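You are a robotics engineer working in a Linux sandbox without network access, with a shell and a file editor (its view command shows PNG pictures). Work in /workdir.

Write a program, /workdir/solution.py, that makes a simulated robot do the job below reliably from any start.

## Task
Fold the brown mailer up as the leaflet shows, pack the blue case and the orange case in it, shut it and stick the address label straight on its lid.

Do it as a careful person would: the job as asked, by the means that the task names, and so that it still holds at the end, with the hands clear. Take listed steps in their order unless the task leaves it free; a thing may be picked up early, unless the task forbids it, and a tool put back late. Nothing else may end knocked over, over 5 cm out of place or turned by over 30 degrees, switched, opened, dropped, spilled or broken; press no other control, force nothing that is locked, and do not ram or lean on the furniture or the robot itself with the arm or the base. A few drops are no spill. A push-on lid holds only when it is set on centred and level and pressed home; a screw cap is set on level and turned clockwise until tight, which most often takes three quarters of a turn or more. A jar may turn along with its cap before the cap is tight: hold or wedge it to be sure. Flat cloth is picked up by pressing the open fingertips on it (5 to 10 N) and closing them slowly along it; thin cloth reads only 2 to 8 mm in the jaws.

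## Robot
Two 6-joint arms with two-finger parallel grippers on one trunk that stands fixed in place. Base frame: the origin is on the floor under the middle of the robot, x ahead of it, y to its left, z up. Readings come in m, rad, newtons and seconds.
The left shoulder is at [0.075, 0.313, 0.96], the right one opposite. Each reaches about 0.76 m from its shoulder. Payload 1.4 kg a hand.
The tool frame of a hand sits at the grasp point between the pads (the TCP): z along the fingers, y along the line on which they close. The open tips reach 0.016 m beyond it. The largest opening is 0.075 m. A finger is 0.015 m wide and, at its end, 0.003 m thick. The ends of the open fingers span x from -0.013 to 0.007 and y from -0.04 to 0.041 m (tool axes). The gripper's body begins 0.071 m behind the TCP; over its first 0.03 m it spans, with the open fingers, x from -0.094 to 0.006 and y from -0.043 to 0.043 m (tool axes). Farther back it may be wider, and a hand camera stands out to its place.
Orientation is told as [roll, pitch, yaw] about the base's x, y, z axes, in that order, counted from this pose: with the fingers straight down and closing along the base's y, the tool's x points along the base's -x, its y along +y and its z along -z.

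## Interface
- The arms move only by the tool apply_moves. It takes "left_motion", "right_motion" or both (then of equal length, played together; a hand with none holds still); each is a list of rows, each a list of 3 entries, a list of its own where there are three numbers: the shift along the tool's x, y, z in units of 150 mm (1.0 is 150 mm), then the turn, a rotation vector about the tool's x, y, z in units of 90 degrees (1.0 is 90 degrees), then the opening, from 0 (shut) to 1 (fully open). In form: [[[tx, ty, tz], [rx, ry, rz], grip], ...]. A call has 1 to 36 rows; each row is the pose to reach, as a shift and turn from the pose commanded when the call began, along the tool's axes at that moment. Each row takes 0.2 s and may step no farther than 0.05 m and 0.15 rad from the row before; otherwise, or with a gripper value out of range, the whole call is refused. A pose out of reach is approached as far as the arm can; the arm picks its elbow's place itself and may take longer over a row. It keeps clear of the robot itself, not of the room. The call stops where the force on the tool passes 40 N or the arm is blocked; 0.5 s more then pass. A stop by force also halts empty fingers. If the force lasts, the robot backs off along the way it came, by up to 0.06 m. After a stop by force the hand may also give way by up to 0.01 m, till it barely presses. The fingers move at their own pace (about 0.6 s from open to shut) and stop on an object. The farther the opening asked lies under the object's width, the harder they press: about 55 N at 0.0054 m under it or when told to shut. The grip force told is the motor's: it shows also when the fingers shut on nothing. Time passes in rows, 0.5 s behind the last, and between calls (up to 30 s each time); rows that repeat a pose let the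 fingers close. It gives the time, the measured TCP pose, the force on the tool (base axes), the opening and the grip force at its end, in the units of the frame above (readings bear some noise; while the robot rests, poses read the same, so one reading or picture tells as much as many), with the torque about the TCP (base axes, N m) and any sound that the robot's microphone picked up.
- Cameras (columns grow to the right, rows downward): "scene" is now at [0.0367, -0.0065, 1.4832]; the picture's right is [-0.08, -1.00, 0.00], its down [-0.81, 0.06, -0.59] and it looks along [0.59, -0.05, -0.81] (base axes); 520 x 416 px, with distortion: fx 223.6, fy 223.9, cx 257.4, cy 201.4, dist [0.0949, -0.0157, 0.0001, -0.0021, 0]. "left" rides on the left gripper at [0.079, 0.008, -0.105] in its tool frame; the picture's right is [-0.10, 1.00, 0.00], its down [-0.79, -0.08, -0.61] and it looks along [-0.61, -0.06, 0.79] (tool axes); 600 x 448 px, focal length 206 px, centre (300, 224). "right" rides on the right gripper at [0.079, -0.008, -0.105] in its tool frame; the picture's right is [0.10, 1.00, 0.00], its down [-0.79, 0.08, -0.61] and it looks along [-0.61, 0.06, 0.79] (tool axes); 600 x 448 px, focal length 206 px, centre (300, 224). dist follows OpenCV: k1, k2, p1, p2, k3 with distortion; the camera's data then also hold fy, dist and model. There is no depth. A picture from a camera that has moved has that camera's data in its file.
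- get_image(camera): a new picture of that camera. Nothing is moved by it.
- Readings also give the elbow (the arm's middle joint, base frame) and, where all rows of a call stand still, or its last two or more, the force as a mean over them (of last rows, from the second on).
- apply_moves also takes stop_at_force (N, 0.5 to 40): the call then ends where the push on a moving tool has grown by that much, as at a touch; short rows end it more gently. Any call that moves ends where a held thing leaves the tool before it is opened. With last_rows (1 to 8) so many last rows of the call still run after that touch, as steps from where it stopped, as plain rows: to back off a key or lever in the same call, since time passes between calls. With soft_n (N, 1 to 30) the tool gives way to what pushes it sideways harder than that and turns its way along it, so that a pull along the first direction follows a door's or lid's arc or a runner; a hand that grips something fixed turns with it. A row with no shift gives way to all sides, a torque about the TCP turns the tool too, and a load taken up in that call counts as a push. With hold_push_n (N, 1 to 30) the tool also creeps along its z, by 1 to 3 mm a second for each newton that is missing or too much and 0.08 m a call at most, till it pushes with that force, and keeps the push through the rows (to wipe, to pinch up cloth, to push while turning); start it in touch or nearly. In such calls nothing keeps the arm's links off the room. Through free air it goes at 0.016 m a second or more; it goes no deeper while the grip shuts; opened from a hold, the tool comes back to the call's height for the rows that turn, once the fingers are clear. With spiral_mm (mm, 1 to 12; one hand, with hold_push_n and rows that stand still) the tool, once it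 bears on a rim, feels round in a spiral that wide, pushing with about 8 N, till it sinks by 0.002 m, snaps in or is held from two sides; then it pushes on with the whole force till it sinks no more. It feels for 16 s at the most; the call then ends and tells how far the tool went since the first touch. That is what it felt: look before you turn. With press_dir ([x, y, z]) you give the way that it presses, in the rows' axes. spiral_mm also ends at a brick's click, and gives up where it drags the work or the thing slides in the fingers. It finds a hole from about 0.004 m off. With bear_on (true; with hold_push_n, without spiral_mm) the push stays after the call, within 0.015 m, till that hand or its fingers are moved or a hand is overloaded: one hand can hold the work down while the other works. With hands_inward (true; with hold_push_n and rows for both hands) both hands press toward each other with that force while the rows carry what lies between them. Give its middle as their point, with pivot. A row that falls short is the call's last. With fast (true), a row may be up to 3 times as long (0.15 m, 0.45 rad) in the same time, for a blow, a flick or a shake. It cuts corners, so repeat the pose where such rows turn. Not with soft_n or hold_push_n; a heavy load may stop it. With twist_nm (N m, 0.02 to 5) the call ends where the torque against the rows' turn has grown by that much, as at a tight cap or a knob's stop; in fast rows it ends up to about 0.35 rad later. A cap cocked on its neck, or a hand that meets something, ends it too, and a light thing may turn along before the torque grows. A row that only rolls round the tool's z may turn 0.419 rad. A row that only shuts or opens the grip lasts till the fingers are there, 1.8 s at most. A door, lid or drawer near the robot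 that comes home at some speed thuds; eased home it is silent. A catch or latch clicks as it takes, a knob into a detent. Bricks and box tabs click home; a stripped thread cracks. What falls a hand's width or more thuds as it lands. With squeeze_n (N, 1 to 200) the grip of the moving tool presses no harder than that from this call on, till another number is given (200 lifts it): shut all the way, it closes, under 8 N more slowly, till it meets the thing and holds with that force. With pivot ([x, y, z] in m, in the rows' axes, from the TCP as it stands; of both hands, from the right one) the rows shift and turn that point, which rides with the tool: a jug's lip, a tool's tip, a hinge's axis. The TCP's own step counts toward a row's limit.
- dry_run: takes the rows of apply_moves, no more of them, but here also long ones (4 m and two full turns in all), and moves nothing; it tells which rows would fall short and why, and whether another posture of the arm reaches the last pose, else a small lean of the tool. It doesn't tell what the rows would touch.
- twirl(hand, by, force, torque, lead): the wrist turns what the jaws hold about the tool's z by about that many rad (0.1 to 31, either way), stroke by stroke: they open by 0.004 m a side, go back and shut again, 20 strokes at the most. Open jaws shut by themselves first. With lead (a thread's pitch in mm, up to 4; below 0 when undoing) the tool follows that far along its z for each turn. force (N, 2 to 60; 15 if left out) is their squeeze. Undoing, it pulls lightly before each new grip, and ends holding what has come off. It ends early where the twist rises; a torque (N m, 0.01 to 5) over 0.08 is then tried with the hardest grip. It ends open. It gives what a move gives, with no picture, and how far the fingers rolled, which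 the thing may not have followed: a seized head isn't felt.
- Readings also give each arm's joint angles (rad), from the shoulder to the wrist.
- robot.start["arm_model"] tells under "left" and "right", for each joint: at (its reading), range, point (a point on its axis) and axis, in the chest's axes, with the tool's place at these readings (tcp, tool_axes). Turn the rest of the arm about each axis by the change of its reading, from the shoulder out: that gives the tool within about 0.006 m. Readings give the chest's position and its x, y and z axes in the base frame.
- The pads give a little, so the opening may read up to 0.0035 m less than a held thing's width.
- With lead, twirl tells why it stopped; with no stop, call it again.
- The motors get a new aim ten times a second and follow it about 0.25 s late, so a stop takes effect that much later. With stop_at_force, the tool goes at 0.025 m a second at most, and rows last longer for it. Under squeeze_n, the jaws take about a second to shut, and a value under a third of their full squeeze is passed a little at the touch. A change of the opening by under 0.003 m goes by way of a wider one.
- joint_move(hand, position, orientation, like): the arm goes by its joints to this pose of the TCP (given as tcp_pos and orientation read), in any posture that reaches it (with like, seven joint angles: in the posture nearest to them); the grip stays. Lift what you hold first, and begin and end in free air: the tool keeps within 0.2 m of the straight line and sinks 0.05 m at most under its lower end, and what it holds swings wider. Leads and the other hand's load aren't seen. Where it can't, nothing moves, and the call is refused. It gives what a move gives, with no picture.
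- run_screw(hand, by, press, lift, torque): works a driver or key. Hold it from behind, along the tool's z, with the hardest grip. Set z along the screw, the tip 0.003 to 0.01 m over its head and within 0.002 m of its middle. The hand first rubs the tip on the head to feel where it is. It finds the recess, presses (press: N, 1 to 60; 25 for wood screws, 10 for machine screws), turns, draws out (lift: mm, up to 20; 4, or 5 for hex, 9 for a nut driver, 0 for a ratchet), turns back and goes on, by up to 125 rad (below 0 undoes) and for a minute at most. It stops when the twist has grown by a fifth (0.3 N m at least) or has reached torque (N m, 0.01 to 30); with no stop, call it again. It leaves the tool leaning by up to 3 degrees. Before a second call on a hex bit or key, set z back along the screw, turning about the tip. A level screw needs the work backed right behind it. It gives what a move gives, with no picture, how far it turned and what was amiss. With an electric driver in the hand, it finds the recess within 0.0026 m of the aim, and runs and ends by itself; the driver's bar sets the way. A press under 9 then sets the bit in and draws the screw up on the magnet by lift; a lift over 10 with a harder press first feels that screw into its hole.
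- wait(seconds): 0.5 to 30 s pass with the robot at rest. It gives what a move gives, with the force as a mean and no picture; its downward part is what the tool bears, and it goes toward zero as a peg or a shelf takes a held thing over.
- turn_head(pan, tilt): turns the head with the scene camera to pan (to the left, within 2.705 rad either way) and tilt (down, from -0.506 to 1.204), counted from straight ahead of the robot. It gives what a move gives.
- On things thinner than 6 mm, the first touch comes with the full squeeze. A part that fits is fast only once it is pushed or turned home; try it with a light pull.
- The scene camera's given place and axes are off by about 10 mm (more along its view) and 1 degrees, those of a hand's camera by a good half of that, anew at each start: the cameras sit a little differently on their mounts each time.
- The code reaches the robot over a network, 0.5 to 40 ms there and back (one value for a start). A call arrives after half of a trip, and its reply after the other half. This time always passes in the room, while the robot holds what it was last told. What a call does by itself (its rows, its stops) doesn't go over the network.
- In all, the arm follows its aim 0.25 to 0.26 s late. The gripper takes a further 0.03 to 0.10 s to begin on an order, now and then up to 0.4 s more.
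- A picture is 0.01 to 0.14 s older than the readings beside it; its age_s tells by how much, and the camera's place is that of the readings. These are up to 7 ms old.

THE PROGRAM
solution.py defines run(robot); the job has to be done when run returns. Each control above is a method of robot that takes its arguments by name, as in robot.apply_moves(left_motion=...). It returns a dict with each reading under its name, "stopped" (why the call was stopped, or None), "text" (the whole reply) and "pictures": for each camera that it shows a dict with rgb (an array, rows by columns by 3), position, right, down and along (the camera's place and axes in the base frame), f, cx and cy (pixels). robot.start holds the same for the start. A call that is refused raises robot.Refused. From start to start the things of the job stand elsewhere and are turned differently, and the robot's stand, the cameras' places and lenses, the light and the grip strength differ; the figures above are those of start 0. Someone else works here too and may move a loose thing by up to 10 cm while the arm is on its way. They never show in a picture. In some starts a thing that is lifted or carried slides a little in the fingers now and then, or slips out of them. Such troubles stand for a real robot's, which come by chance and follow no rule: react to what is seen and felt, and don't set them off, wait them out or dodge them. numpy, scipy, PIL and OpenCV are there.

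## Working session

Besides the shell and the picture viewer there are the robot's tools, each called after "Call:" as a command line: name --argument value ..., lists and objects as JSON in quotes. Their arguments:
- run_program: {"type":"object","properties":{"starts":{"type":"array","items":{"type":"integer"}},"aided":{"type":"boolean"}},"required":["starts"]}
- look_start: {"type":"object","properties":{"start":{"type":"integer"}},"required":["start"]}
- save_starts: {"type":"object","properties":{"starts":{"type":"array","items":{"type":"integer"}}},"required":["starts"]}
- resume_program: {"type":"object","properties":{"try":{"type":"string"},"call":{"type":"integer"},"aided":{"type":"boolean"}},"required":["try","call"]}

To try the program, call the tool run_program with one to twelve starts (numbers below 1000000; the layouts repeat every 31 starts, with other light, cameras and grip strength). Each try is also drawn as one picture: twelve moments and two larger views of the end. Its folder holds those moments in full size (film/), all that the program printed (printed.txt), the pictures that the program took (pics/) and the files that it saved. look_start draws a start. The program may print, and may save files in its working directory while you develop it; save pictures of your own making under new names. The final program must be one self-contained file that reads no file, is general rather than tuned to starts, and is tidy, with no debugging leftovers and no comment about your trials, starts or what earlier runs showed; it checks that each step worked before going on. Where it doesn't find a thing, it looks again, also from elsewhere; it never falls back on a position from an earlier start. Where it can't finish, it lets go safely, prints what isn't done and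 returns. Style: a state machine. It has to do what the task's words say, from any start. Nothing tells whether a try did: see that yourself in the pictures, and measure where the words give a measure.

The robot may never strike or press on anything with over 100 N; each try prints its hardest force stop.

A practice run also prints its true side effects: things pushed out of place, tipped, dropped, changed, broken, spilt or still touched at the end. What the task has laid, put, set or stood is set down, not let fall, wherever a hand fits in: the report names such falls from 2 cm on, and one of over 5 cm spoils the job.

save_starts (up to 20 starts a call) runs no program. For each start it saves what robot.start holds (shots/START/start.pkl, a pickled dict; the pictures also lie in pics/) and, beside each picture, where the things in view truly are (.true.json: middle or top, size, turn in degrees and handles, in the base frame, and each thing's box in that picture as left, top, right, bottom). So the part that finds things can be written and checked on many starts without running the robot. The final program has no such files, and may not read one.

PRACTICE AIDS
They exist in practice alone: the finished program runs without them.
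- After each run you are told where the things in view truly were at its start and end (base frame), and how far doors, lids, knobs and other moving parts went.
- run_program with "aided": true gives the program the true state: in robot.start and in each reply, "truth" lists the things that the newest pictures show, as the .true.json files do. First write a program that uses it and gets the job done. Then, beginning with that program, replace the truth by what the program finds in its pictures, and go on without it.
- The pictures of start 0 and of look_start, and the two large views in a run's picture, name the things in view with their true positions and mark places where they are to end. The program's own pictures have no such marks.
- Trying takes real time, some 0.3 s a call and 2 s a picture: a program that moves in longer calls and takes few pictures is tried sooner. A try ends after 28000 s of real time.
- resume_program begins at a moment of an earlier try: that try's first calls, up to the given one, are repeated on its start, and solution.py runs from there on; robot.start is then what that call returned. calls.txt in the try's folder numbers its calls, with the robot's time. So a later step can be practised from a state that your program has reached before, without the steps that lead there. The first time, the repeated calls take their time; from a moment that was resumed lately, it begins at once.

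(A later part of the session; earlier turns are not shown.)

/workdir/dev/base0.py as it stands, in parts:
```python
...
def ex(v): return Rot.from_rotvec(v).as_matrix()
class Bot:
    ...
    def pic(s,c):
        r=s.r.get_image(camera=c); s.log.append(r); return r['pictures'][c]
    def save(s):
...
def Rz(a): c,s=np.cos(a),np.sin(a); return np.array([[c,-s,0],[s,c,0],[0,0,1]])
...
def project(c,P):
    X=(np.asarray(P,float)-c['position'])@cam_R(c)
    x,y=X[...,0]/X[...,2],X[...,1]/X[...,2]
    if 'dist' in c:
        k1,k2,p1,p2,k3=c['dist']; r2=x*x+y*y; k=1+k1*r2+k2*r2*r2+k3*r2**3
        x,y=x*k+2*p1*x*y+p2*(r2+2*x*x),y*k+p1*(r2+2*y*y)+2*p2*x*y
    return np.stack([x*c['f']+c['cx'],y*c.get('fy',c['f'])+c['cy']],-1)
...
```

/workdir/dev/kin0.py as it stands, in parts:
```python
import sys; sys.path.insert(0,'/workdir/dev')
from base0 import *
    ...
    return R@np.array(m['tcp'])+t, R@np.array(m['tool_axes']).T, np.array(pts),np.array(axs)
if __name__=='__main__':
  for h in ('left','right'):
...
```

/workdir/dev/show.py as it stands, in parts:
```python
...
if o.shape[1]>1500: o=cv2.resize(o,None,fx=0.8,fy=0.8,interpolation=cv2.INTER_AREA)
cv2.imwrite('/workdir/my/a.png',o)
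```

Call:
run_program --starts '[13,26,7]' --aided true

```text
start 13: the program ran to its end; ended at 72 s after 86 calls; force stops 0; side effects: none; picture: runs/008_start13/film.png
truly, at the start (base frame, m): brown mailer middle [0.431, -0.007, 0.741], turned -88.0 degrees; blue case middle [0.578, 0.268, 0.748], turned 11.0 degrees; brown mailer inside top [0.435, -0.006, 0.743], turned -88.0 degrees; orange case middle [0.593, 0.175, 0.748], turned 90.0 degrees; address label middle [0.512, -0.339, 0.815], turned -79.0 degrees; brown mailer right front ear middle [0.359, -0.11, 0.741], turned to -0.0 degrees (shut 90.0, open 0.0); brown mailer right outer wall middle [0.434, -0.118, 0.741], turned to -0.0 degrees (shut 90.0, open 0.0); brown mailer front wall middle [0.354, -0.009, 0.741], turned to 0.0 degrees (shut 90.0, open 0.0); brown mailer right wall top middle [0.435, -0.148, 0.741], turned to -0.0 degrees (shut 90.0, open 0.0); brown mailer left front ear middle [0.352, 0.092, 0.741], turned to -0.0 degrees (shut 90.0, open 0.0); brown mailer right inner wall middle [0.436, -0.178, 0.741], turned to -0.0 degrees (shut 90.0, open 0.0); brown mailer left inner wall middle [0.426, 0.165, 0.741], turned to -0.0 degrees (shut 90.0, open 0.0); brown mailer left wall top middle [0.427, 0.135, 0.741], turned to -0.0 degrees (shut 90.0, open 0.0); brown mailer left outer wall middle [0.428, 0.104, 0.741], turned to -0.0 degrees (shut 90.0, open 0.0); brown mailer right back ear middle [0.51, -0.106, 0.741], turned to 0.0 degrees (shut 90.0, open 0.0); brown mailer back wall middle [0.508, -0.004, 0.741], turned to -0.0 degrees (shut 90.0, open 0.0)
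truly, at the end (base frame, m): brown mailer middle [0.431, -0.007, 0.741], turned -88.0 degrees; blue case middle [0.578, 0.268, 0.748], turned 11.0 degrees; brown mailer inside top [0.435, -0.006, 0.743], turned -88.0 degrees; orange case middle [0.593, 0.175, 0.748], turned 90.0 degrees; address label middle [0.512, -0.339, 0.815], turned -79.0 degrees; yellow lead middle [0.363, 0.462, 0.743]; green lead middle [0.447, 0.462, 0.743]; yellow plug middle [0.34, 0.588, 0.747], turned 5.0 degrees; yellow plug middle [0.386, 0.588, 0.747], turned 1.0 degrees; green plug middle [0.424, 0.588, 0.747], turned 177.0 degrees; green plug middle [0.47, 0.588, 0.747], turned 1.0 degrees; label feeder middle [0.559, -0.33, 0.777], turned -79.0 degrees; brown mailer right inner wall middle [0.436, -0.178, 0.741], turned to -0.0 degrees (shut 90.0, open 0.0); brown mailer left inner wall middle [0.426, 0.165, 0.741], turned to -0.0 degrees (shut 90.0, open 0.0); brown mailer right wall top middle [0.435, -0.148, 0.741], turned to -0.0 degrees (shut 90.0, open 0.0); brown mailer right front ear middle [0.359, -0.11, 0.741], turned to -0.0 degrees (shut 90.0, open 0.0)
truly, parts that move: brown mailer right front ear turns from 90 (shut) to 0 (open) degrees: -0 at the start, -0 to -0 on the way, -0 at the end; brown mailer right outer wall turns from 90 (shut) to 0 (open) degrees: -0 at the start, -0 to -0 on the way, -0 at the end; brown mailer front wall turns from 90 (shut) to 0 (open) degrees: 0 at the start, 0 to 0 on the way, 0 at the end; brown mailer right wall top turns from 90 (shut) to 0 (open) degrees: -0 at the start, -0 to -0 on the way, -0 at the end; brown mailer left front ear turns from 90 (shut) to 0 (open) degrees: -0 at the start, -0 to -0 on the way, -0 at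 the end; brown mailer right inner wall turns from 90 (shut) to 0 (open) degrees: -0 at the start, -0 to -0 on the way, -0 at the end; brown mailer left inner wall turns from 90 (shut) to 0 (open) degrees: -0 at the start, -0 to -0 on the way, -0 at the end; brown mailer left wall top turns from 90 (shut) to 0 (open) degrees: -0 at the start, -0 to -0 on the way, -0 at the end
t cmd [ 0.4617 -0.1107  0.9041] err [ 0.0005 -0.0003  0.0019] rot [-0.007  -0.0068  0.005 ] F [-2.7, -0.9, -1.3] None
right cmd [ 0.4022 -0.0598  0.9077] err [ 0.0015  0.0003 -0.001 ] rot [-0.0025  0.0102  0.0038] F [1.0, 1.3, 1.0] None
right cmd [0.4717 0.0349 0.8493] err [-0.0013  0.      0.0013] rot [ 0.0067 -0.0027 -0.0055] F [-1.5, -3.4, -0.6] None
right cmd [0.4426 0.0384 0.8844] err [-0.0016  0.0013  0.0015] rot [-0.0042 -0.0054 -0.0049] F [-0.9, -1.0, -0.1] None
right cmd [ 0.4275 -0.0176  0.9063] err [-0.0015  0.0016 -0.0024] rot [-0.0029  0.01    0.0011] F [1.7, 0.1, 1.1] None
right cmd [ 0.4566 -0.0703  0.8589] err [-0.0012  0.0005 -0.0013] rot [-0.0045  0.003  -0.005 ] F [1.4, 0.6, 0.0] None
right cmd [ 0.4932 -0.0652  0.9081] err [-0.0017 -0.0002  0.0042] rot [ 0.01   -0.0007 -0.0041] F [-2.6, -1.0, -0.5] None
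right cmd [ 0.4822 -0.0825  0.8741] err [-0.001   0.0006 -0.0012] rot [ 0.001   0.0123 -0.0023] F [1.7, 0.4, -0.3] None
right cmd [ 0.426  -0.0691  0.8394] err [0.0002 0.0001 0.    ] rot [-0.0011  0.0005 -0.0002] F [1.1, 1.8, -0.5] None
right cmd [ 0.4289 -0.0131  0.8754] err [-0.0008 -0.0002  0.0013] rot [0.0031 0.0041 0.0055] F [-0.7, -1.8, -1.1] None
right cmd [ 0.4911 -0.0412  0.9141] err [ 0.0004 -0.0003  0.0014] rot [-0.0043 -0.0063  0.0072] F [-1.9, -0.8, -0.5] None
right cmd [ 0.4719 -0.0552  0.9037] err [-0.0001 -0.0001 -0.0033] rot [-0.0099  0.0067  0.0016] F [1.6, 1.9, -0.6] None
right cmd [ 0.4458 -0.0606  0.8873] err [-0.0008  0.0008  0.001 ] rot [-0.0033  0.0004 -0.003 ] F [-1.9, -0.8, -0.2] None
right cmd [ 0.3966 -0.1062  0.8757] err [ 0.002   0.0011 -0.0027] rot [0.0027 0.0034 0.002 ] F [1.1, -0.1, 1.0] None
right cmd [ 0.3631 -0.0949  0.8721] err [ 0.0009  0.0009 -0.0015] rot [-0.0093  0.0043  0.0084] F [1.5, 0.8, -0.3] None
right cmd [ 0.4776 -0.0524  0.8996] err [-0.0019 -0.0002  0.0022] rot [ 0.0026 -0.0008  0.0087] F [-1.7, -0.4, 0.0] None
right cmd [ 0.3631 -0.0949  0.8721] err [-0.0004  0.0001 -0.0013] rot [-0.0074  0.0049 -0.0024] F [1.0, 0.5, -0.4] None
right cmd [ 0.3966 -0.1062  0.8757] err [-0.0002  0.0004  0.0011] rot [ 0.0042  0.0008 -0.004 ] F [2.0, 0.9, -0.2] None
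right cmd [ 0.4458 -0.0606  0.8873] err [-0.0007  0.0004  0.0005] rot [-0.0046  0.0002  0.0005] F [-3.4, -0.3, -1.1] None
right cmd [ 0.4719 -0.0552  0.9037] err [-0.0004  0.0001 -0.0027] rot [0.0004 0.01   0.0018] F [1.4, -0.1, 1.2] None
right cmd [ 0.3  -0.42  1.  ] err [0.0021 0.0029 0.0001] rot [ 0.004 -0.005  0.002] F [1.3, -0.1, 1.0] None

start 26: the program ran to its end; ended at 74 s after 86 calls; force stops 0; side effects: none; picture: runs/008_start26/film.png
truly, at the start (base frame, m): brown mailer middle [0.34, 0.022, 0.741], turned -70.0 degrees; blue case middle [0.593, 0.284, 0.748], turned 173.0 degrees; brown mailer inside top [0.343, 0.023, 0.743], turned -70.0 degrees; orange case middle [0.457, 0.29, 0.748], turned 161.0 degrees; address label middle [0.514, -0.293, 0.815], turned -75.0 degrees; brown mailer right front ear middle [0.303, -0.099, 0.741], turned to -0.0 degrees (shut 90.0, open 0.0); brown mailer right outer wall middle [0.378, -0.083, 0.741], turned to -0.0 degrees (shut 90.0, open 0.0); brown mailer right wall top middle [0.388, -0.112, 0.741], turned to -0.0 degrees (shut 90.0, open 0.0); brown mailer right inner wall middle [0.399, -0.14, 0.741], turned to -0.0 degrees (shut 90.0, open 0.0); brown mailer front wall middle [0.268, -0.005, 0.741], turned to 0.0 degrees (shut 90.0, open 0.0); yellow lead middle [0.313, 0.512, 0.743]; brown mailer right back ear middle [0.445, -0.048, 0.741], turned to 0.0 degrees (shut 90.0, open 0.0); yellow plug middle [0.29, 0.638, 0.747], turned 5.0 degrees; green lead middle [0.397, 0.512, 0.743]; brown mailer back wall middle [0.412, 0.048, 0.741], turned to -0.0 degrees (shut 90.0, open 0.0); yellow plug middle [0.336, 0.638, 0.747], turned 1.0 degrees
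truly, at the end (base frame, m): brown mailer middle [0.34, 0.022, 0.741], turned -70.0 degrees; blue case middle [0.593, 0.284, 0.748], turned 173.0 degrees; brown mailer inside top [0.343, 0.023, 0.743], turned -70.0 degrees; orange case middle [0.457, 0.29, 0.748], turned 161.0 degrees; address label middle [0.514, -0.293, 0.815], turned -75.0 degrees; yellow lead middle [0.313, 0.512, 0.743]; green lead middle [0.397, 0.512, 0.743]; yellow plug middle [0.29, 0.638, 0.747], turned 5.0 degrees; yellow plug middle [0.336, 0.638, 0.747], turned 1.0 degrees; green plug middle [0.374, 0.638, 0.747], turned 177.0 degrees; brown mailer left inner wall middle [0.281, 0.183, 0.741], turned to -0.0 degrees (shut 90.0, open 0.0); green plug middle [0.42, 0.638, 0.747], turned 1.0 degrees; brown mailer left wall top middle [0.291, 0.155, 0.741], turned to -0.0 degrees (shut 90.0, open 0.0); label feeder middle [0.56, -0.28, 0.777], turned -75.0 degrees; green knurled adaptor middle [0.46, -0.675, 0.767], turned -90.0 degrees; brown mailer left back ear middle [0.376, 0.143, 0.741], turned to 0.0 degrees (shut 90.0, open 0.0)
truly, parts that move: brown mailer right front ear turns from 90 (shut) to 0 (open) degrees: -0 at the start, -0 to -0 on the way, -0 at the end; brown mailer right outer wall turns from 90 (shut) to 0 (open) degrees: -0 at the start, -0 to -0 on the way, -0 at the end; brown mailer right wall top turns from 90 (shut) to 0 (open) degrees: -0 at the start, -0 to -0 on the way, -0 at the end; brown mailer right inner wall turns from 90 (shut) to 0 (open) degrees: -0 at the start, -0 to -0 on the way, -0 at the end; brown mailer front wall turns from 90 (shut) to 0 (open) degrees: 0 at the start, 0 to 0 on the way, 0 at the end; brown mailer right back ear turns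 from 90 (shut) to 0 (open) degrees: 0 at the start, 0 to 0 on the way, 0 at the end; brown mailer back wall turns from 90 (shut) to 0 (open) degrees: -0 at the start, -0 to -0 on the way, -0 at the end; brown mailer left inner wall turns from 90 (shut) to 0 (open) degrees: -0 at the start, -0 to -0 on the way, -0 at the end
.6, -0.3] None
right cmd [ 0.3707 -0.0817  0.9041] err [ 0.0012 -0.0023  0.0023] rot [-0.0055  0.0001  0.0011] F [-2.1, -1.4, -0.8] None
right cmd [ 0.3866 -0.0234  0.8996] err [ 0.0015 -0.0016  0.0037] rot [-0.0032 -0.0047 -0.0003] F [-0.9, 0.3, 0.9] None
right cmd [0.42   0.0491 0.895 ] err [ 0.0001 -0.0018  0.0009] rot [-0.0008 -0.0025 -0.0069] F [-0.9, -1.1, -0.2] None
right cmd [0.3969 0.0611 0.8455] err [ 0.0005 -0.0002  0.0019] rot [ 0.0051 -0.0006 -0.0066] F [0.5, 0.5, 0.7] None
right cmd [0.3807 0.0639 0.8493] err [-0.0005 -0.0005 -0.0023] rot [-0.0022  0.0088  0.0038] F [1.2, 0.7, -0.5] None
right cmd [0.4268 0.0401 0.8378] err [-0.0022 -0.0002  0.0003] rot [ 0.0003 -0.0048 -0.0085] F [-1.2, -0.5, 0.2] None
right cmd [ 0.3809 -0.0262  0.9037] err [ 0.0011  0.0027 -0.0017] rot [-0.0021 -0.0001 -0.0039] F [0.3, 0.4, -0.2] None
right cmd [ 0.3548 -0.0316  0.8873] err [-0.0015 -0.0001 -0.0001] rot [ 0.0009 -0.0023 -0.001 ] F [-0.8, -0.5, -0.1] None
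right cmd [ 0.3656 -0.0413  0.8589] err [ 0.0019 -0.0002 -0.0007] rot [ 0.0041  0.0138 -0.0024] F [0.5, -0.2, -0.3] None
right cmd [0.3365 0.0114 0.9063] err [ 0.0007 -0.0002  0.0005] rot [ 0.0031 -0.0048 -0.0017] F [-1.0, -1.0, 0.3] None
right cmd [ 0.4022 -0.0362  0.9081] err [-0.0017  0.0014  0.0007] rot [ 0.0059  0.0027 -0.0034] F [-0.2, -0.2, 0.1] None
right cmd [ 0.3912 -0.0535  0.8741] err [ 0.0001  0.0001 -0.0012] rot [-0.0016  0.0058 -0.0003] F [0.7, 0.4, 0.6] None
right cmd [0.3379 0.0159 0.8754] err [0.0005 0.0012 0.002 ] rot [0.0037 0.002  0.0031] F [-0.3, -2.1, 0.4] None
right cmd [0.3743 0.0671 0.9203] err [-0.001  -0.0005  0.0057] rot [ 0.0067 -0.0091  0.0043] F [-1.1, -0.5, 0.5] None
right cmd [0.3516 0.0674 0.8844] err [ 0.0002  0.0001 -0.0024] rot [-0.0106  0.0022  0.0022] F [0.3, 0.0, 0.4] None
right cmd [ 0.3056 -0.0772  0.8757] err [ 0.0016  0.0021 -0.0019] rot [ 0.001   0.0024 -0.0032] F [0.8, 0.5, -0.4] None
right cmd [0.3516 0.0674 0.8844] err [ 0.0006 -0.0023  0.0018] rot [ 0.0014 -0.006  -0.0029] F [-2.2, -1.9, -0.6] None
right cmd [0.3743 0.0671 0.9203] err [ 0.0009 -0.0004  0.0016] rot [ 0.0061 -0.0012 -0.0076] F [-1.6, -2.4, -0.9] None
right cmd [0.3379 0.0159 0.8754] err [ 0.0021  0.0023 -0.0008] rot [ 0.0036  0.006  -0.01  ] F [-0.2, 1.1, 0.6] None
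right cmd [ 0.3912 -0.0535  0.8741] err [-0.0001 -0.001  -0.    ] rot [ 0.0002 -0.0038 -0.0085] F [-0.4, -0.6, -0.4] None
right cmd [ 0.3  -0.42  1.  ] err [0.0019 0.002  0.0002] rot [-0.005 -0.003 -0.001] F [-1.3, 0.6, -0.8] None

start 7: the program ran to its end; ended at 78 s after 86 calls; force stops 0; side effects: none; picture: runs/008_start7/film.png
truly, at the start (base frame, m): brown mailer middle [0.357, 0.062, 0.741], turned -103.0 degrees; blue case middle [0.523, 0.387, 0.748], turned 136.0 degrees; brown mailer inside top [0.361, 0.061, 0.743], turned -103.0 degrees; orange case middle [0.364, 0.343, 0.748], turned -129.0 degrees; address label middle [0.464, -0.254, 0.815], turned -99.0 degrees; brown mailer right front ear middle [0.26, -0.019, 0.741], turned to -0.0 degrees (shut 90.0, open 0.0); brown mailer left front ear middle [0.307, 0.178, 0.741], turned to -0.0 degrees (shut 90.0, open 0.0); brown mailer right outer wall middle [0.332, -0.046, 0.741], turned to -0.0 degrees (shut 90.0, open 0.0); brown mailer right wall top middle [0.324, -0.076, 0.741], turned to -0.0 degrees (shut 90.0, open 0.0); brown mailer left wall top middle [0.39, 0.2, 0.741], turned to -0.0 degrees (shut 90.0, open 0.0); brown mailer left inner wall middle [0.396, 0.229, 0.741], turned to -0.0 degrees (shut 90.0, open 0.0); brown mailer right inner wall middle [0.318, -0.105, 0.741], turned to -0.0 degrees (shut 90.0, open 0.0); brown mailer left outer wall middle [0.382, 0.17, 0.741], turned to -0.0 degrees (shut 90.0, open 0.0); brown mailer front wall middle [0.282, 0.079, 0.741], turned to 0.0 degrees (shut 90.0, open 0.0); brown mailer right back ear middle [0.407, -0.054, 0.741], turned to 0.0 degrees (shut 90.0, open 0.0); brown mailer left back ear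 middle [0.454, 0.143, 0.741], turned to 0.0 degrees (shut 90.0, open 0.0)
truly, at the end (base frame, m): brown mailer middle [0.357, 0.062, 0.741], turned -103.0 degrees; blue case middle [0.523, 0.387, 0.748], turned 136.0 degrees; brown mailer inside top [0.361, 0.061, 0.743], turned -103.0 degrees; orange case middle [0.364, 0.343, 0.748], turned -129.0 degrees; address label middle [0.464, -0.254, 0.815], turned -99.0 degrees; yellow lead middle [0.313, 0.562, 0.743]; green lead middle [0.397, 0.562, 0.743]; brown mailer left inner wall middle [0.396, 0.229, 0.741], turned to -0.0 degrees (shut 90.0, open 0.0); green knurled adaptor middle [0.46, -0.625, 0.767], turned -90.0 degrees; brown mailer left wall top middle [0.39, 0.2, 0.741], turned to -0.0 degrees (shut 90.0, open 0.0); label feeder middle [0.511, -0.261, 0.777], turned -99.0 degrees; brown mailer left front ear middle [0.307, 0.178, 0.741], turned to -0.0 degrees (shut 90.0, open 0.0); yellow plug middle [0.29, 0.688, 0.747], turned 5.0 degrees; brown mailer left outer wall middle [0.382, 0.17, 0.741], turned to -0.0 degrees (shut 90.0, open 0.0); yellow plug middle [0.336, 0.688, 0.747], turned 1.0 degrees; green plug middle [0.374, 0.688, 0.747], turned 178.0 degrees
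truly, parts that move: brown mailer right front ear turns from 90 (shut) to 0 (open) degrees: -0 at the start, -0 to -0 on the way, -0 at the end; brown mailer left front ear turns from 90 (shut) to 0 (open) degrees: -0 at the start, -0 to -0 on the way, -0 at the end; brown mailer right outer wall turns from 90 (shut) to 0 (open) degrees: -0 at the start, -0 to -0 on the way, -0 at the end; brown mailer right wall top turns from 90 (shut) to 0 (open) degrees: -0 at the start, -0 to -0 on the way, -0 at the end; brown mailer left wall top turns from 90 (shut) to 0 (open) degrees: -0 at the start, -0 to -0 on the way, -0 at the end; brown mailer left inner wall turns from 90 (shut) to 0 (open) degrees: -0 at the start, -0 to -0 on the way, -0 at the end; brown mailer right inner wall turns from 90 (shut) to 0 (open) degrees: -0 at the start, -0 to -0 on the way, -0 at the end; brown mailer left outer wall turns from 90 (shut) to 0 (open) degrees: -0 at the start, -0 to -0 on the way, -0 at the end
 F [-0.5, 0.3, -0.8] None
right cmd [ 0.3877 -0.0417  0.9041] err [-0.0026  0.0001 -0.0003] rot [-0.0036 -0.0003  0.001 ] F [-2.3, -0.9, -0.8] None
right cmd [0.3282 0.0092 0.9077] err [-0.      0.0005 -0.0002] rot [-0.0034  0.0073  0.0098] F [0.3, 0.1, 1.3] None
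right cmd [0.3977 0.1039 0.8493] err [-0.0004 -0.0015  0.0012] rot [-0.0007 -0.0001 -0.0068] F [-0.8, -0.9, -0.2] None
right cmd [0.4438 0.0801 0.8378] err [0.0015 0.0011 0.0036] rot [ 0.0018 -0.0064 -0.0082] F [-0.8, -0.4, -0.5] None
right cmd [0.3979 0.0138 0.9037] err [ 0.0014  0.0011 -0.003 ] rot [-0.0049  0.0041 -0.0038] F [0.9, 1.4, 0.1] None
right cmd [0.3718 0.0084 0.8873] err [-0.0014 -0.0003  0.0014] rot [-0.0013 -0.0073 -0.0077] F [-1.2, -0.6, -1.0] None
right cmd [ 0.3826 -0.0013  0.8589] err [-0.0002 -0.0001 -0.0014] rot [ 0.0045  0.0083 -0.0015] F [0.8, 0.2, 0.5] None
right cmd [0.3535 0.0514 0.9063] err [0.0008 0.0002 0.0025] rot [ 0.0106 -0.0048  0.0066] F [-0.6, -0.2, -1.0] None
right cmd [0.4192 0.0038 0.9081] err [-0.0018  0.0028  0.0015] rot [ 0.0072 -0.0027 -0.0011] F [-0.9, -0.8, -0.7] None
right cmd [ 0.4082 -0.0135  0.8741] err [ 0.0008  0.0006 -0.0022] rot [0.0042 0.0044 0.0018] F [0.6, 0.9, -0.6] None
right cmd [ 0.352  -0.0001  0.8394] err [ 0.0014  0.0015 -0.0024] rot [0.0005 0.0089 0.0048] F [0.9, 0.7, -0.7] None
right cmd [0.3549 0.0559 0.8754] err [0.0007 0.0007 0.0007] rot [ 0.0041 -0.0011  0.0043] F [-0.8, -1.9, 0.9] None
right cmd [ 0.3947 -0.0173  0.8284] err [-0.0015 -0.0009 -0.0032] rot [-0.0086  0.006  -0.0006] F [-1.6, 0.5, -0.3] None
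right cmd [ 0.3226 -0.0372  0.8757] err [-0.0016 -0.0004 -0.004 ] rot [-0.0096  0.0006  0.0059] F [-1.2, 0.4, -0.9] None
right cmd [0.3686 0.1074 0.8844] err [-0.0018 -0.0016 -0.0009] rot [-0.0027 -0.0042 -0.0024] F [-0.1, 0.8, 0.5] None
right cmd [0.4036 0.0166 0.8996] err [-0.0004  0.002  -0.0025] rot [0.001  0.0016 0.0063] F [1.8, 0.9, 0.8] None
right cmd [0.3686 0.1074 0.8844] err [-0.0006 -0.0004  0.0019] rot [-0.0011 -0.0016 -0.0106] F [-0.5, -0.1, 0.3] None
right cmd [ 0.3226 -0.0372  0.8757] err [-0.0013  0.0042 -0.0005] rot [-0.0011  0.0058  0.0018] F [1.0, 0.9, -0.2] None
right cmd [ 0.3947 -0.0173  0.8284] err [-0.0002  0.0011  0.0041] rot [ 0.0068 -0.0034 -0.0041] F [-0.5, -0.6, -0.6] None
right cmd [0.3549 0.0559 0.8754] err [-0.0008  0.0008  0.0004] rot [ 0.014   0.0066 -0.0022] F [-1.2, -1.5, 0.9] None
right cmd [ 0.3  -0.42  1.  ] err [-0.0004 -0.0002  0.0004] rot [-0.005 -0.     0.002] F [-0.8, -0.6, -1.3] None
```

```bash
cd /workdir; ls runs
```

```text
002_start1
004_start13
005_start21
006_start21
007_start13
008_start13
008_start26
008_start7
```

```bash
cd /workdir; cat > dev/t1.py <<'EOF'
import sys; sys.path.insert(0,'/workdir/dev')
from base0 import *
def load(run):
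    L=pickle.load(open(f'/workdir/runs/{run}/log.pkl','rb')); out=[]; last=None
    for r in L:
        if 'left_tcp_pos' in r: last=r
        for k,c in r['pictures'].items(): out.append((k,c,last,r.get('truth')))
    return out
def true_pose(truths):
    T={}
    for tr in truths:
        for t in tr or []: T[t['name'][13:]]=t if t['name'].startswith('brown') else T.get(t['name'][13:])
    return T
def morth(c,m,x0,x1,y0,y1,res):
    X,Y=np.meshgrid(np.arange(x0,x1,res),np.arange(y1,y0,-res))
    a=np.radians(m[2]); W=np.stack([m[0]+np.cos(a)*X-np.sin(a)*Y,m[1]+np.sin(a)*X+np.cos(a)*Y,np.full_like(X,0.743)],-1)
    uv=project(c,W).astype(np.float32); return cv2.remap(c['rgb'][...,::-1],uv[...,0],uv[...,1],cv2.INTER_CUBIC)
if __name__=='__main__':
    P=load('008_start13')
    o=[cv2.putText(morth(c,(0.431,-0.007,-88),-0.23,0.23,-0.14,0.28,0.002),str(i)+k[0],(3,18),0,0.6,(0,255,0),2) for i,(k,c,_,_) in enumerate(P)][:42]
    cv2.imwrite('/workdir/my/a.png',np.vstack([np.hstack(o[i:i+7]) for i in range(0,42,7)]))
EOF
python3 dev/t1.py
```

```text
(no output)
```

View /workdir/my/a.png

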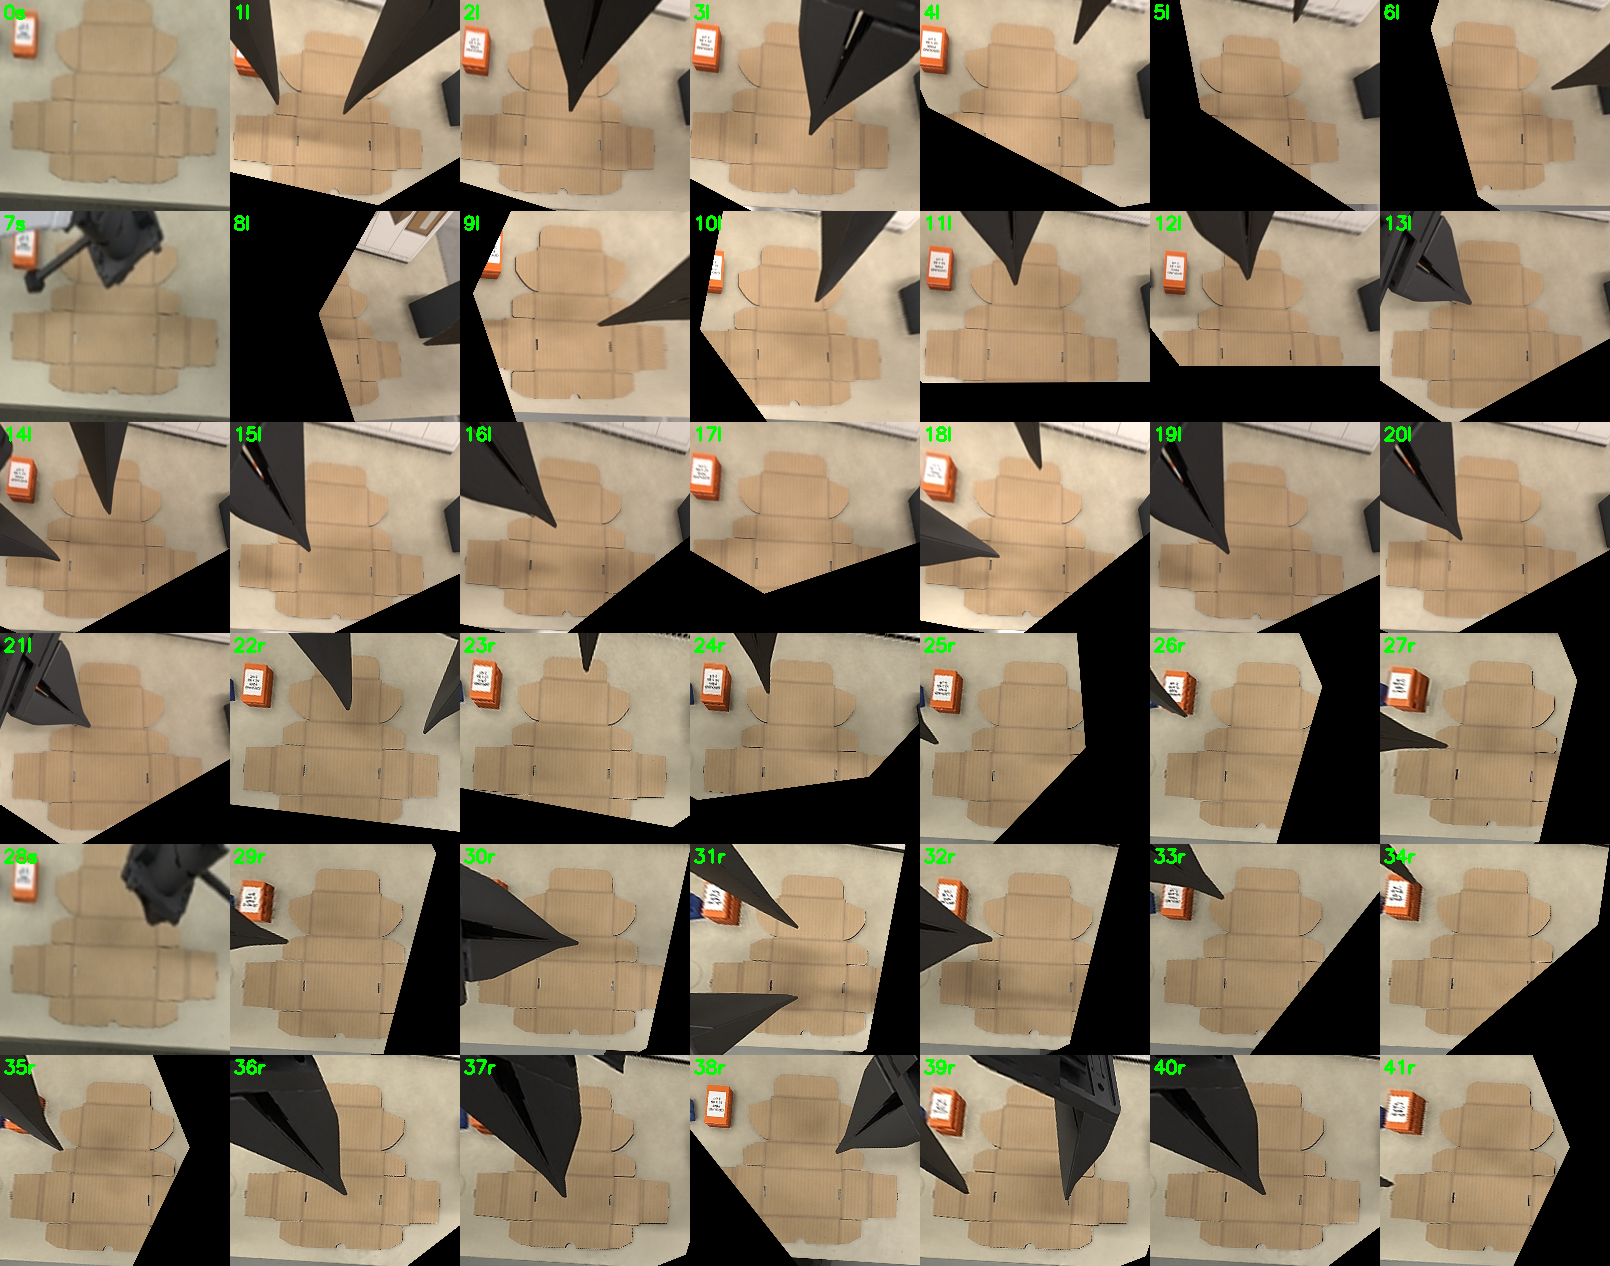

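```bash
cd /workdir; cat > dev/t2.py <<'EOF'
from t1 import *
from scipy.ndimage import map_coordinates, gaussian_filter1d
half=[(0,-94),(7,-97),(10,-104),(80,-104),(80,-102),(105,-101),(124,-87),(124,-53),(124,-49.5),(138.5,-49.5),(138.5,-45),(198.5,-45),(198.5,-8),(201,-8),(201,8),(198.5,8),(198.5,45),(138.5,45),(138.5,49.5),(124,49.5),(124,53),(124,87),(105,101),(80,103),(72,107),(90,113),(105,128),(117,155),(117,180),(72,194),(69,200),(69,230),(64,243),(51,248),(0,248)]
def samples(half,step=3):
    poly=np.array(half+[(-x,y) for x,y in half[-2:0:-1]],float); P=[];N=[]
    for a,b in zip(poly,np.roll(poly,-1,0)):
        L=np.linalg.norm(b-a); n=int((L-2)/step)
        for k in range(n):
            P.append(a+(b-a)*(1+(L-2)*(k+.5)/n)/L); N.append([(b-a)[1]/L,-(b-a)[0]/L])
    return np.array(P)/1000,np.array(N)
def moved(c,x,centre):
    Q=ex(x[3:]); d=dict(c); d['position']=Q@(c['position']-centre)+centre+x[:3]
    for k in('right','down','along'): d[k]=Q@c[k]
    return d
def fit(c,m,half,ranges=(24,18,12,8,5,3,3,2)):
    P,N=samples(half); M=Rz(np.radians(m[2])); o=np.array([m[0],m[1],0.74])
    P=np.c_[P,np.zeros(len(P))]@M.T+o; N=np.c_[N,np.zeros(len(N))]@M.T; T=np.cross([0,0,1],N)
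    im=np.log(c['rgb'].astype(np.float32)+8); ch=np.clip(im[...,0]-im[...,2],-1,1.0); lum=im[...,1]
    c=dict(c); c['position']=np.array(c['position']); tot=np.zeros(6)
    for rg in ranges:
        facing=np.sum(N*(c['position']-P),1)>0
        Q=P+np.outer(np.where(facing,0.0008,0.003),[0,0,1])
        z=(Q-c['position'])@c['along']; u=project(c,Q); t=project(c,Q+T*1e-3)-u; n=np.c_[t[:,1],-t[:,0]]; n/=np.linalg.norm(n,axis=1)[:,None]
        n*=np.sign(np.sum(n*(project(c,Q+N*1e-3)-u),1))[:,None]
        s=np.arange(-rg-4,rg+4.01,0.5); U=u[:,None]+n[:,None]*s[None,:,None]
        h,w=ch.shape; ins=(z>0.03)&(u[:,0]>3)&(u[:,0]<w-4)&(u[:,1]>3)&(u[:,1]<h-4)
        pr=cv2.remap(ch,U[...,0].astype(np.float32),U[...,1].astype(np.float32),cv2.INTER_LINEAR,borderMode=cv2.BORDER_REPLICATE)
        pl=cv2.remap(lum,U[...,0].astype(np.float32),U[...,1].astype(np.float32),cv2.INTER_LINEAR,borderMode=cv2.BORDER_REPLICATE)
        g=-gaussian_filter1d(pr,2.4,order=1)*2; 
        good=(np.roll(pl,6,1)>4.3)&(np.roll(pl,-7,1)>4.3)&(np.roll(pr,6,1)<0.9)
        g=(g*good)[:,8:-8]; ss=s[8:-8]; k=np.clip(np.argmax(g*np.exp(-.5*(ss/rg/1.5)**2),1),1,len(ss)-2); i=np.arange(len(k))
        a,b,cc=g[i,k-1],g[i,k],g[i,k+1]; d=ss[k]+0.5*np.clip((a-cc)/(2*(a-2*b+cc)-1e-9),-1,1)
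        use=ins&(b>0.03)
        J=np.stack([np.sum((project(moved(c,np.eye(6)[j]*1e-5,o),Q)-u)*n,1)/1e-5 for j in range(6)],1)[use]; d=d[use]; x=np.zeros(6)
        pri=np.diag(1/np.array([.01]*3+[.05]*3)**2)*(10 if rg>6 else 0.3)
        for it in range(8):
            r=d-J@x; sc=max(rg/3*0.8**it,0.6); wt=1/(1+(r/sc)**2)**2/sc**2
            x=np.linalg.solve(J.T@(J*wt[:,None])+pri,J.T@(wt*d))
        c=moved(c,x,o)
    return c,np.mean(abs(r)<1),np.sum(abs(r)<1),np.median(abs(r))
def morth2(c,m,res=0.0005):
    X,Y=np.meshgrid(np.arange(-0.21,0.21,res)+res/2,np.arange(0.26,-0.12,-res))
    a=np.radians(m[2]); W=np.stack([m[0]+np.cos(a)*X-np.sin(a)*Y,m[1]+np.sin(a)*X+np.cos(a)*Y,np.full_like(X,0.743)],-1)
    uv=project(c,W).astype(np.float32); im=cv2.remap(c['rgb'][...,::-1],uv[...,0],uv[...,1],cv2.INTER_CUBIC).astype(np.float32)
    D=np.linalg.norm(W-c['position'],axis=-1); hgt=c['position'][2]-0.743
    dark=cv2.dilate(cv2.erode((im[...,1]<75).astype(np.uint8),np.ones((5,5))),np.ones((25,25)))
    return im,(1-dark)*(hgt/D**2)**6*(((W-c['position'])@c['along'])>0.03)
RUNS={'008_start13':(0.431,-0.007,-88),'008_start26':(0.340,0.022,-70),'008_start7':(0.357,0.062,-103)}
if __name__=='__main__':
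    S=0;Wt=0
    for run,m in RUNS.items():
        out=[]
        for i,(k,c,r,_) in enumerate(load(run)):
            c2,fr,n,md=fit(c,m,half); out.append((k,c,c2,r,fr,n,md))
            if k!='scene' and fr>0.7 and n>120:
                im,w=morth2(c2,m); S=S+im*w[...,None]; Wt=Wt+w
        print(run,[(k[0],round(fr,2),int(n)) for k,_,_,_,fr,n,md in out if fr<0.75])
        pickle.dump(out,open(f'/workdir/my/fit_{run}.pkl','wb'))
    im=S/(Wt[...,None]+1e-9); im=((im+im[:,::-1])/2).clip(0,255).astype(np.uint8); cv2.imwrite('/workdir/my/mosaic.png',im)
    im=cv2.resize(im[:,400:],None,fx=2,fy=2,interpolation=cv2.INTER_CUBIC)
    px=lambda x,y:(int(round((x+10)*4)),int(round((260-y)*4+0.5)))
    for v in range(0,210,10): cv2.line(im,px(v,260),px(v,257),(0,0,0)); cv2.line(im,px(v,-120),px(v,-117),(0,0,0))
    for x,y in half: cv2.circle(im,px(x,y),2,(255,0,0),-1)
    cv2.imwrite('/workdir/my/a.png',im)
EOF
cd dev; python3 t2.py
```

```text
008_start13 [('l', np.float64(0.75), 260), ('l', np.float64(0.73), 219), ('l', np.float64(0.71), 172), ('l', np.float64(0.72), 214), ('l', np.float64(0.73), 203), ('l', np.float64(0.73), 179), ('l', np.float64(0.73), 217), ('r', np.float64(0.71), 187), ('r', np.float64(0.75), 227)]
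008_start26 [('l', np.float64(0.71), 195), ('l', np.float64(0.73), 201), ('l', np.float64(0.7), 184), ('l', np.float64(0.74), 222), ('l', np.float64(0.74), 140), ('l', np.float64(0.74), 138), ('l', np.float64(0.74), 226), ('r', np.float64(0.75), 229), ('r', np.float64(0.73), 213), ('r', np.float64(0.74), 218), ('r', np.float64(0.67), 137), ('r', np.float64(0.69), 166), ('r', np.float64(0.71), 154), ('r', np.float64(0.73), 205)]
008_start7 [('l', np.float64(0.71), 195), ('l', np.float64(0.71), 178), ('l', np.float64(0.73), 195), ('l', np.float64(0.7), 205), ('l', np.float64(0.72), 196), ('l', np.float64(0.74), 213), ('l', np.float64(0.64), 192), ('r', np.float64(0.75), 239), ('r', np.float64(0.68), 191)]
```

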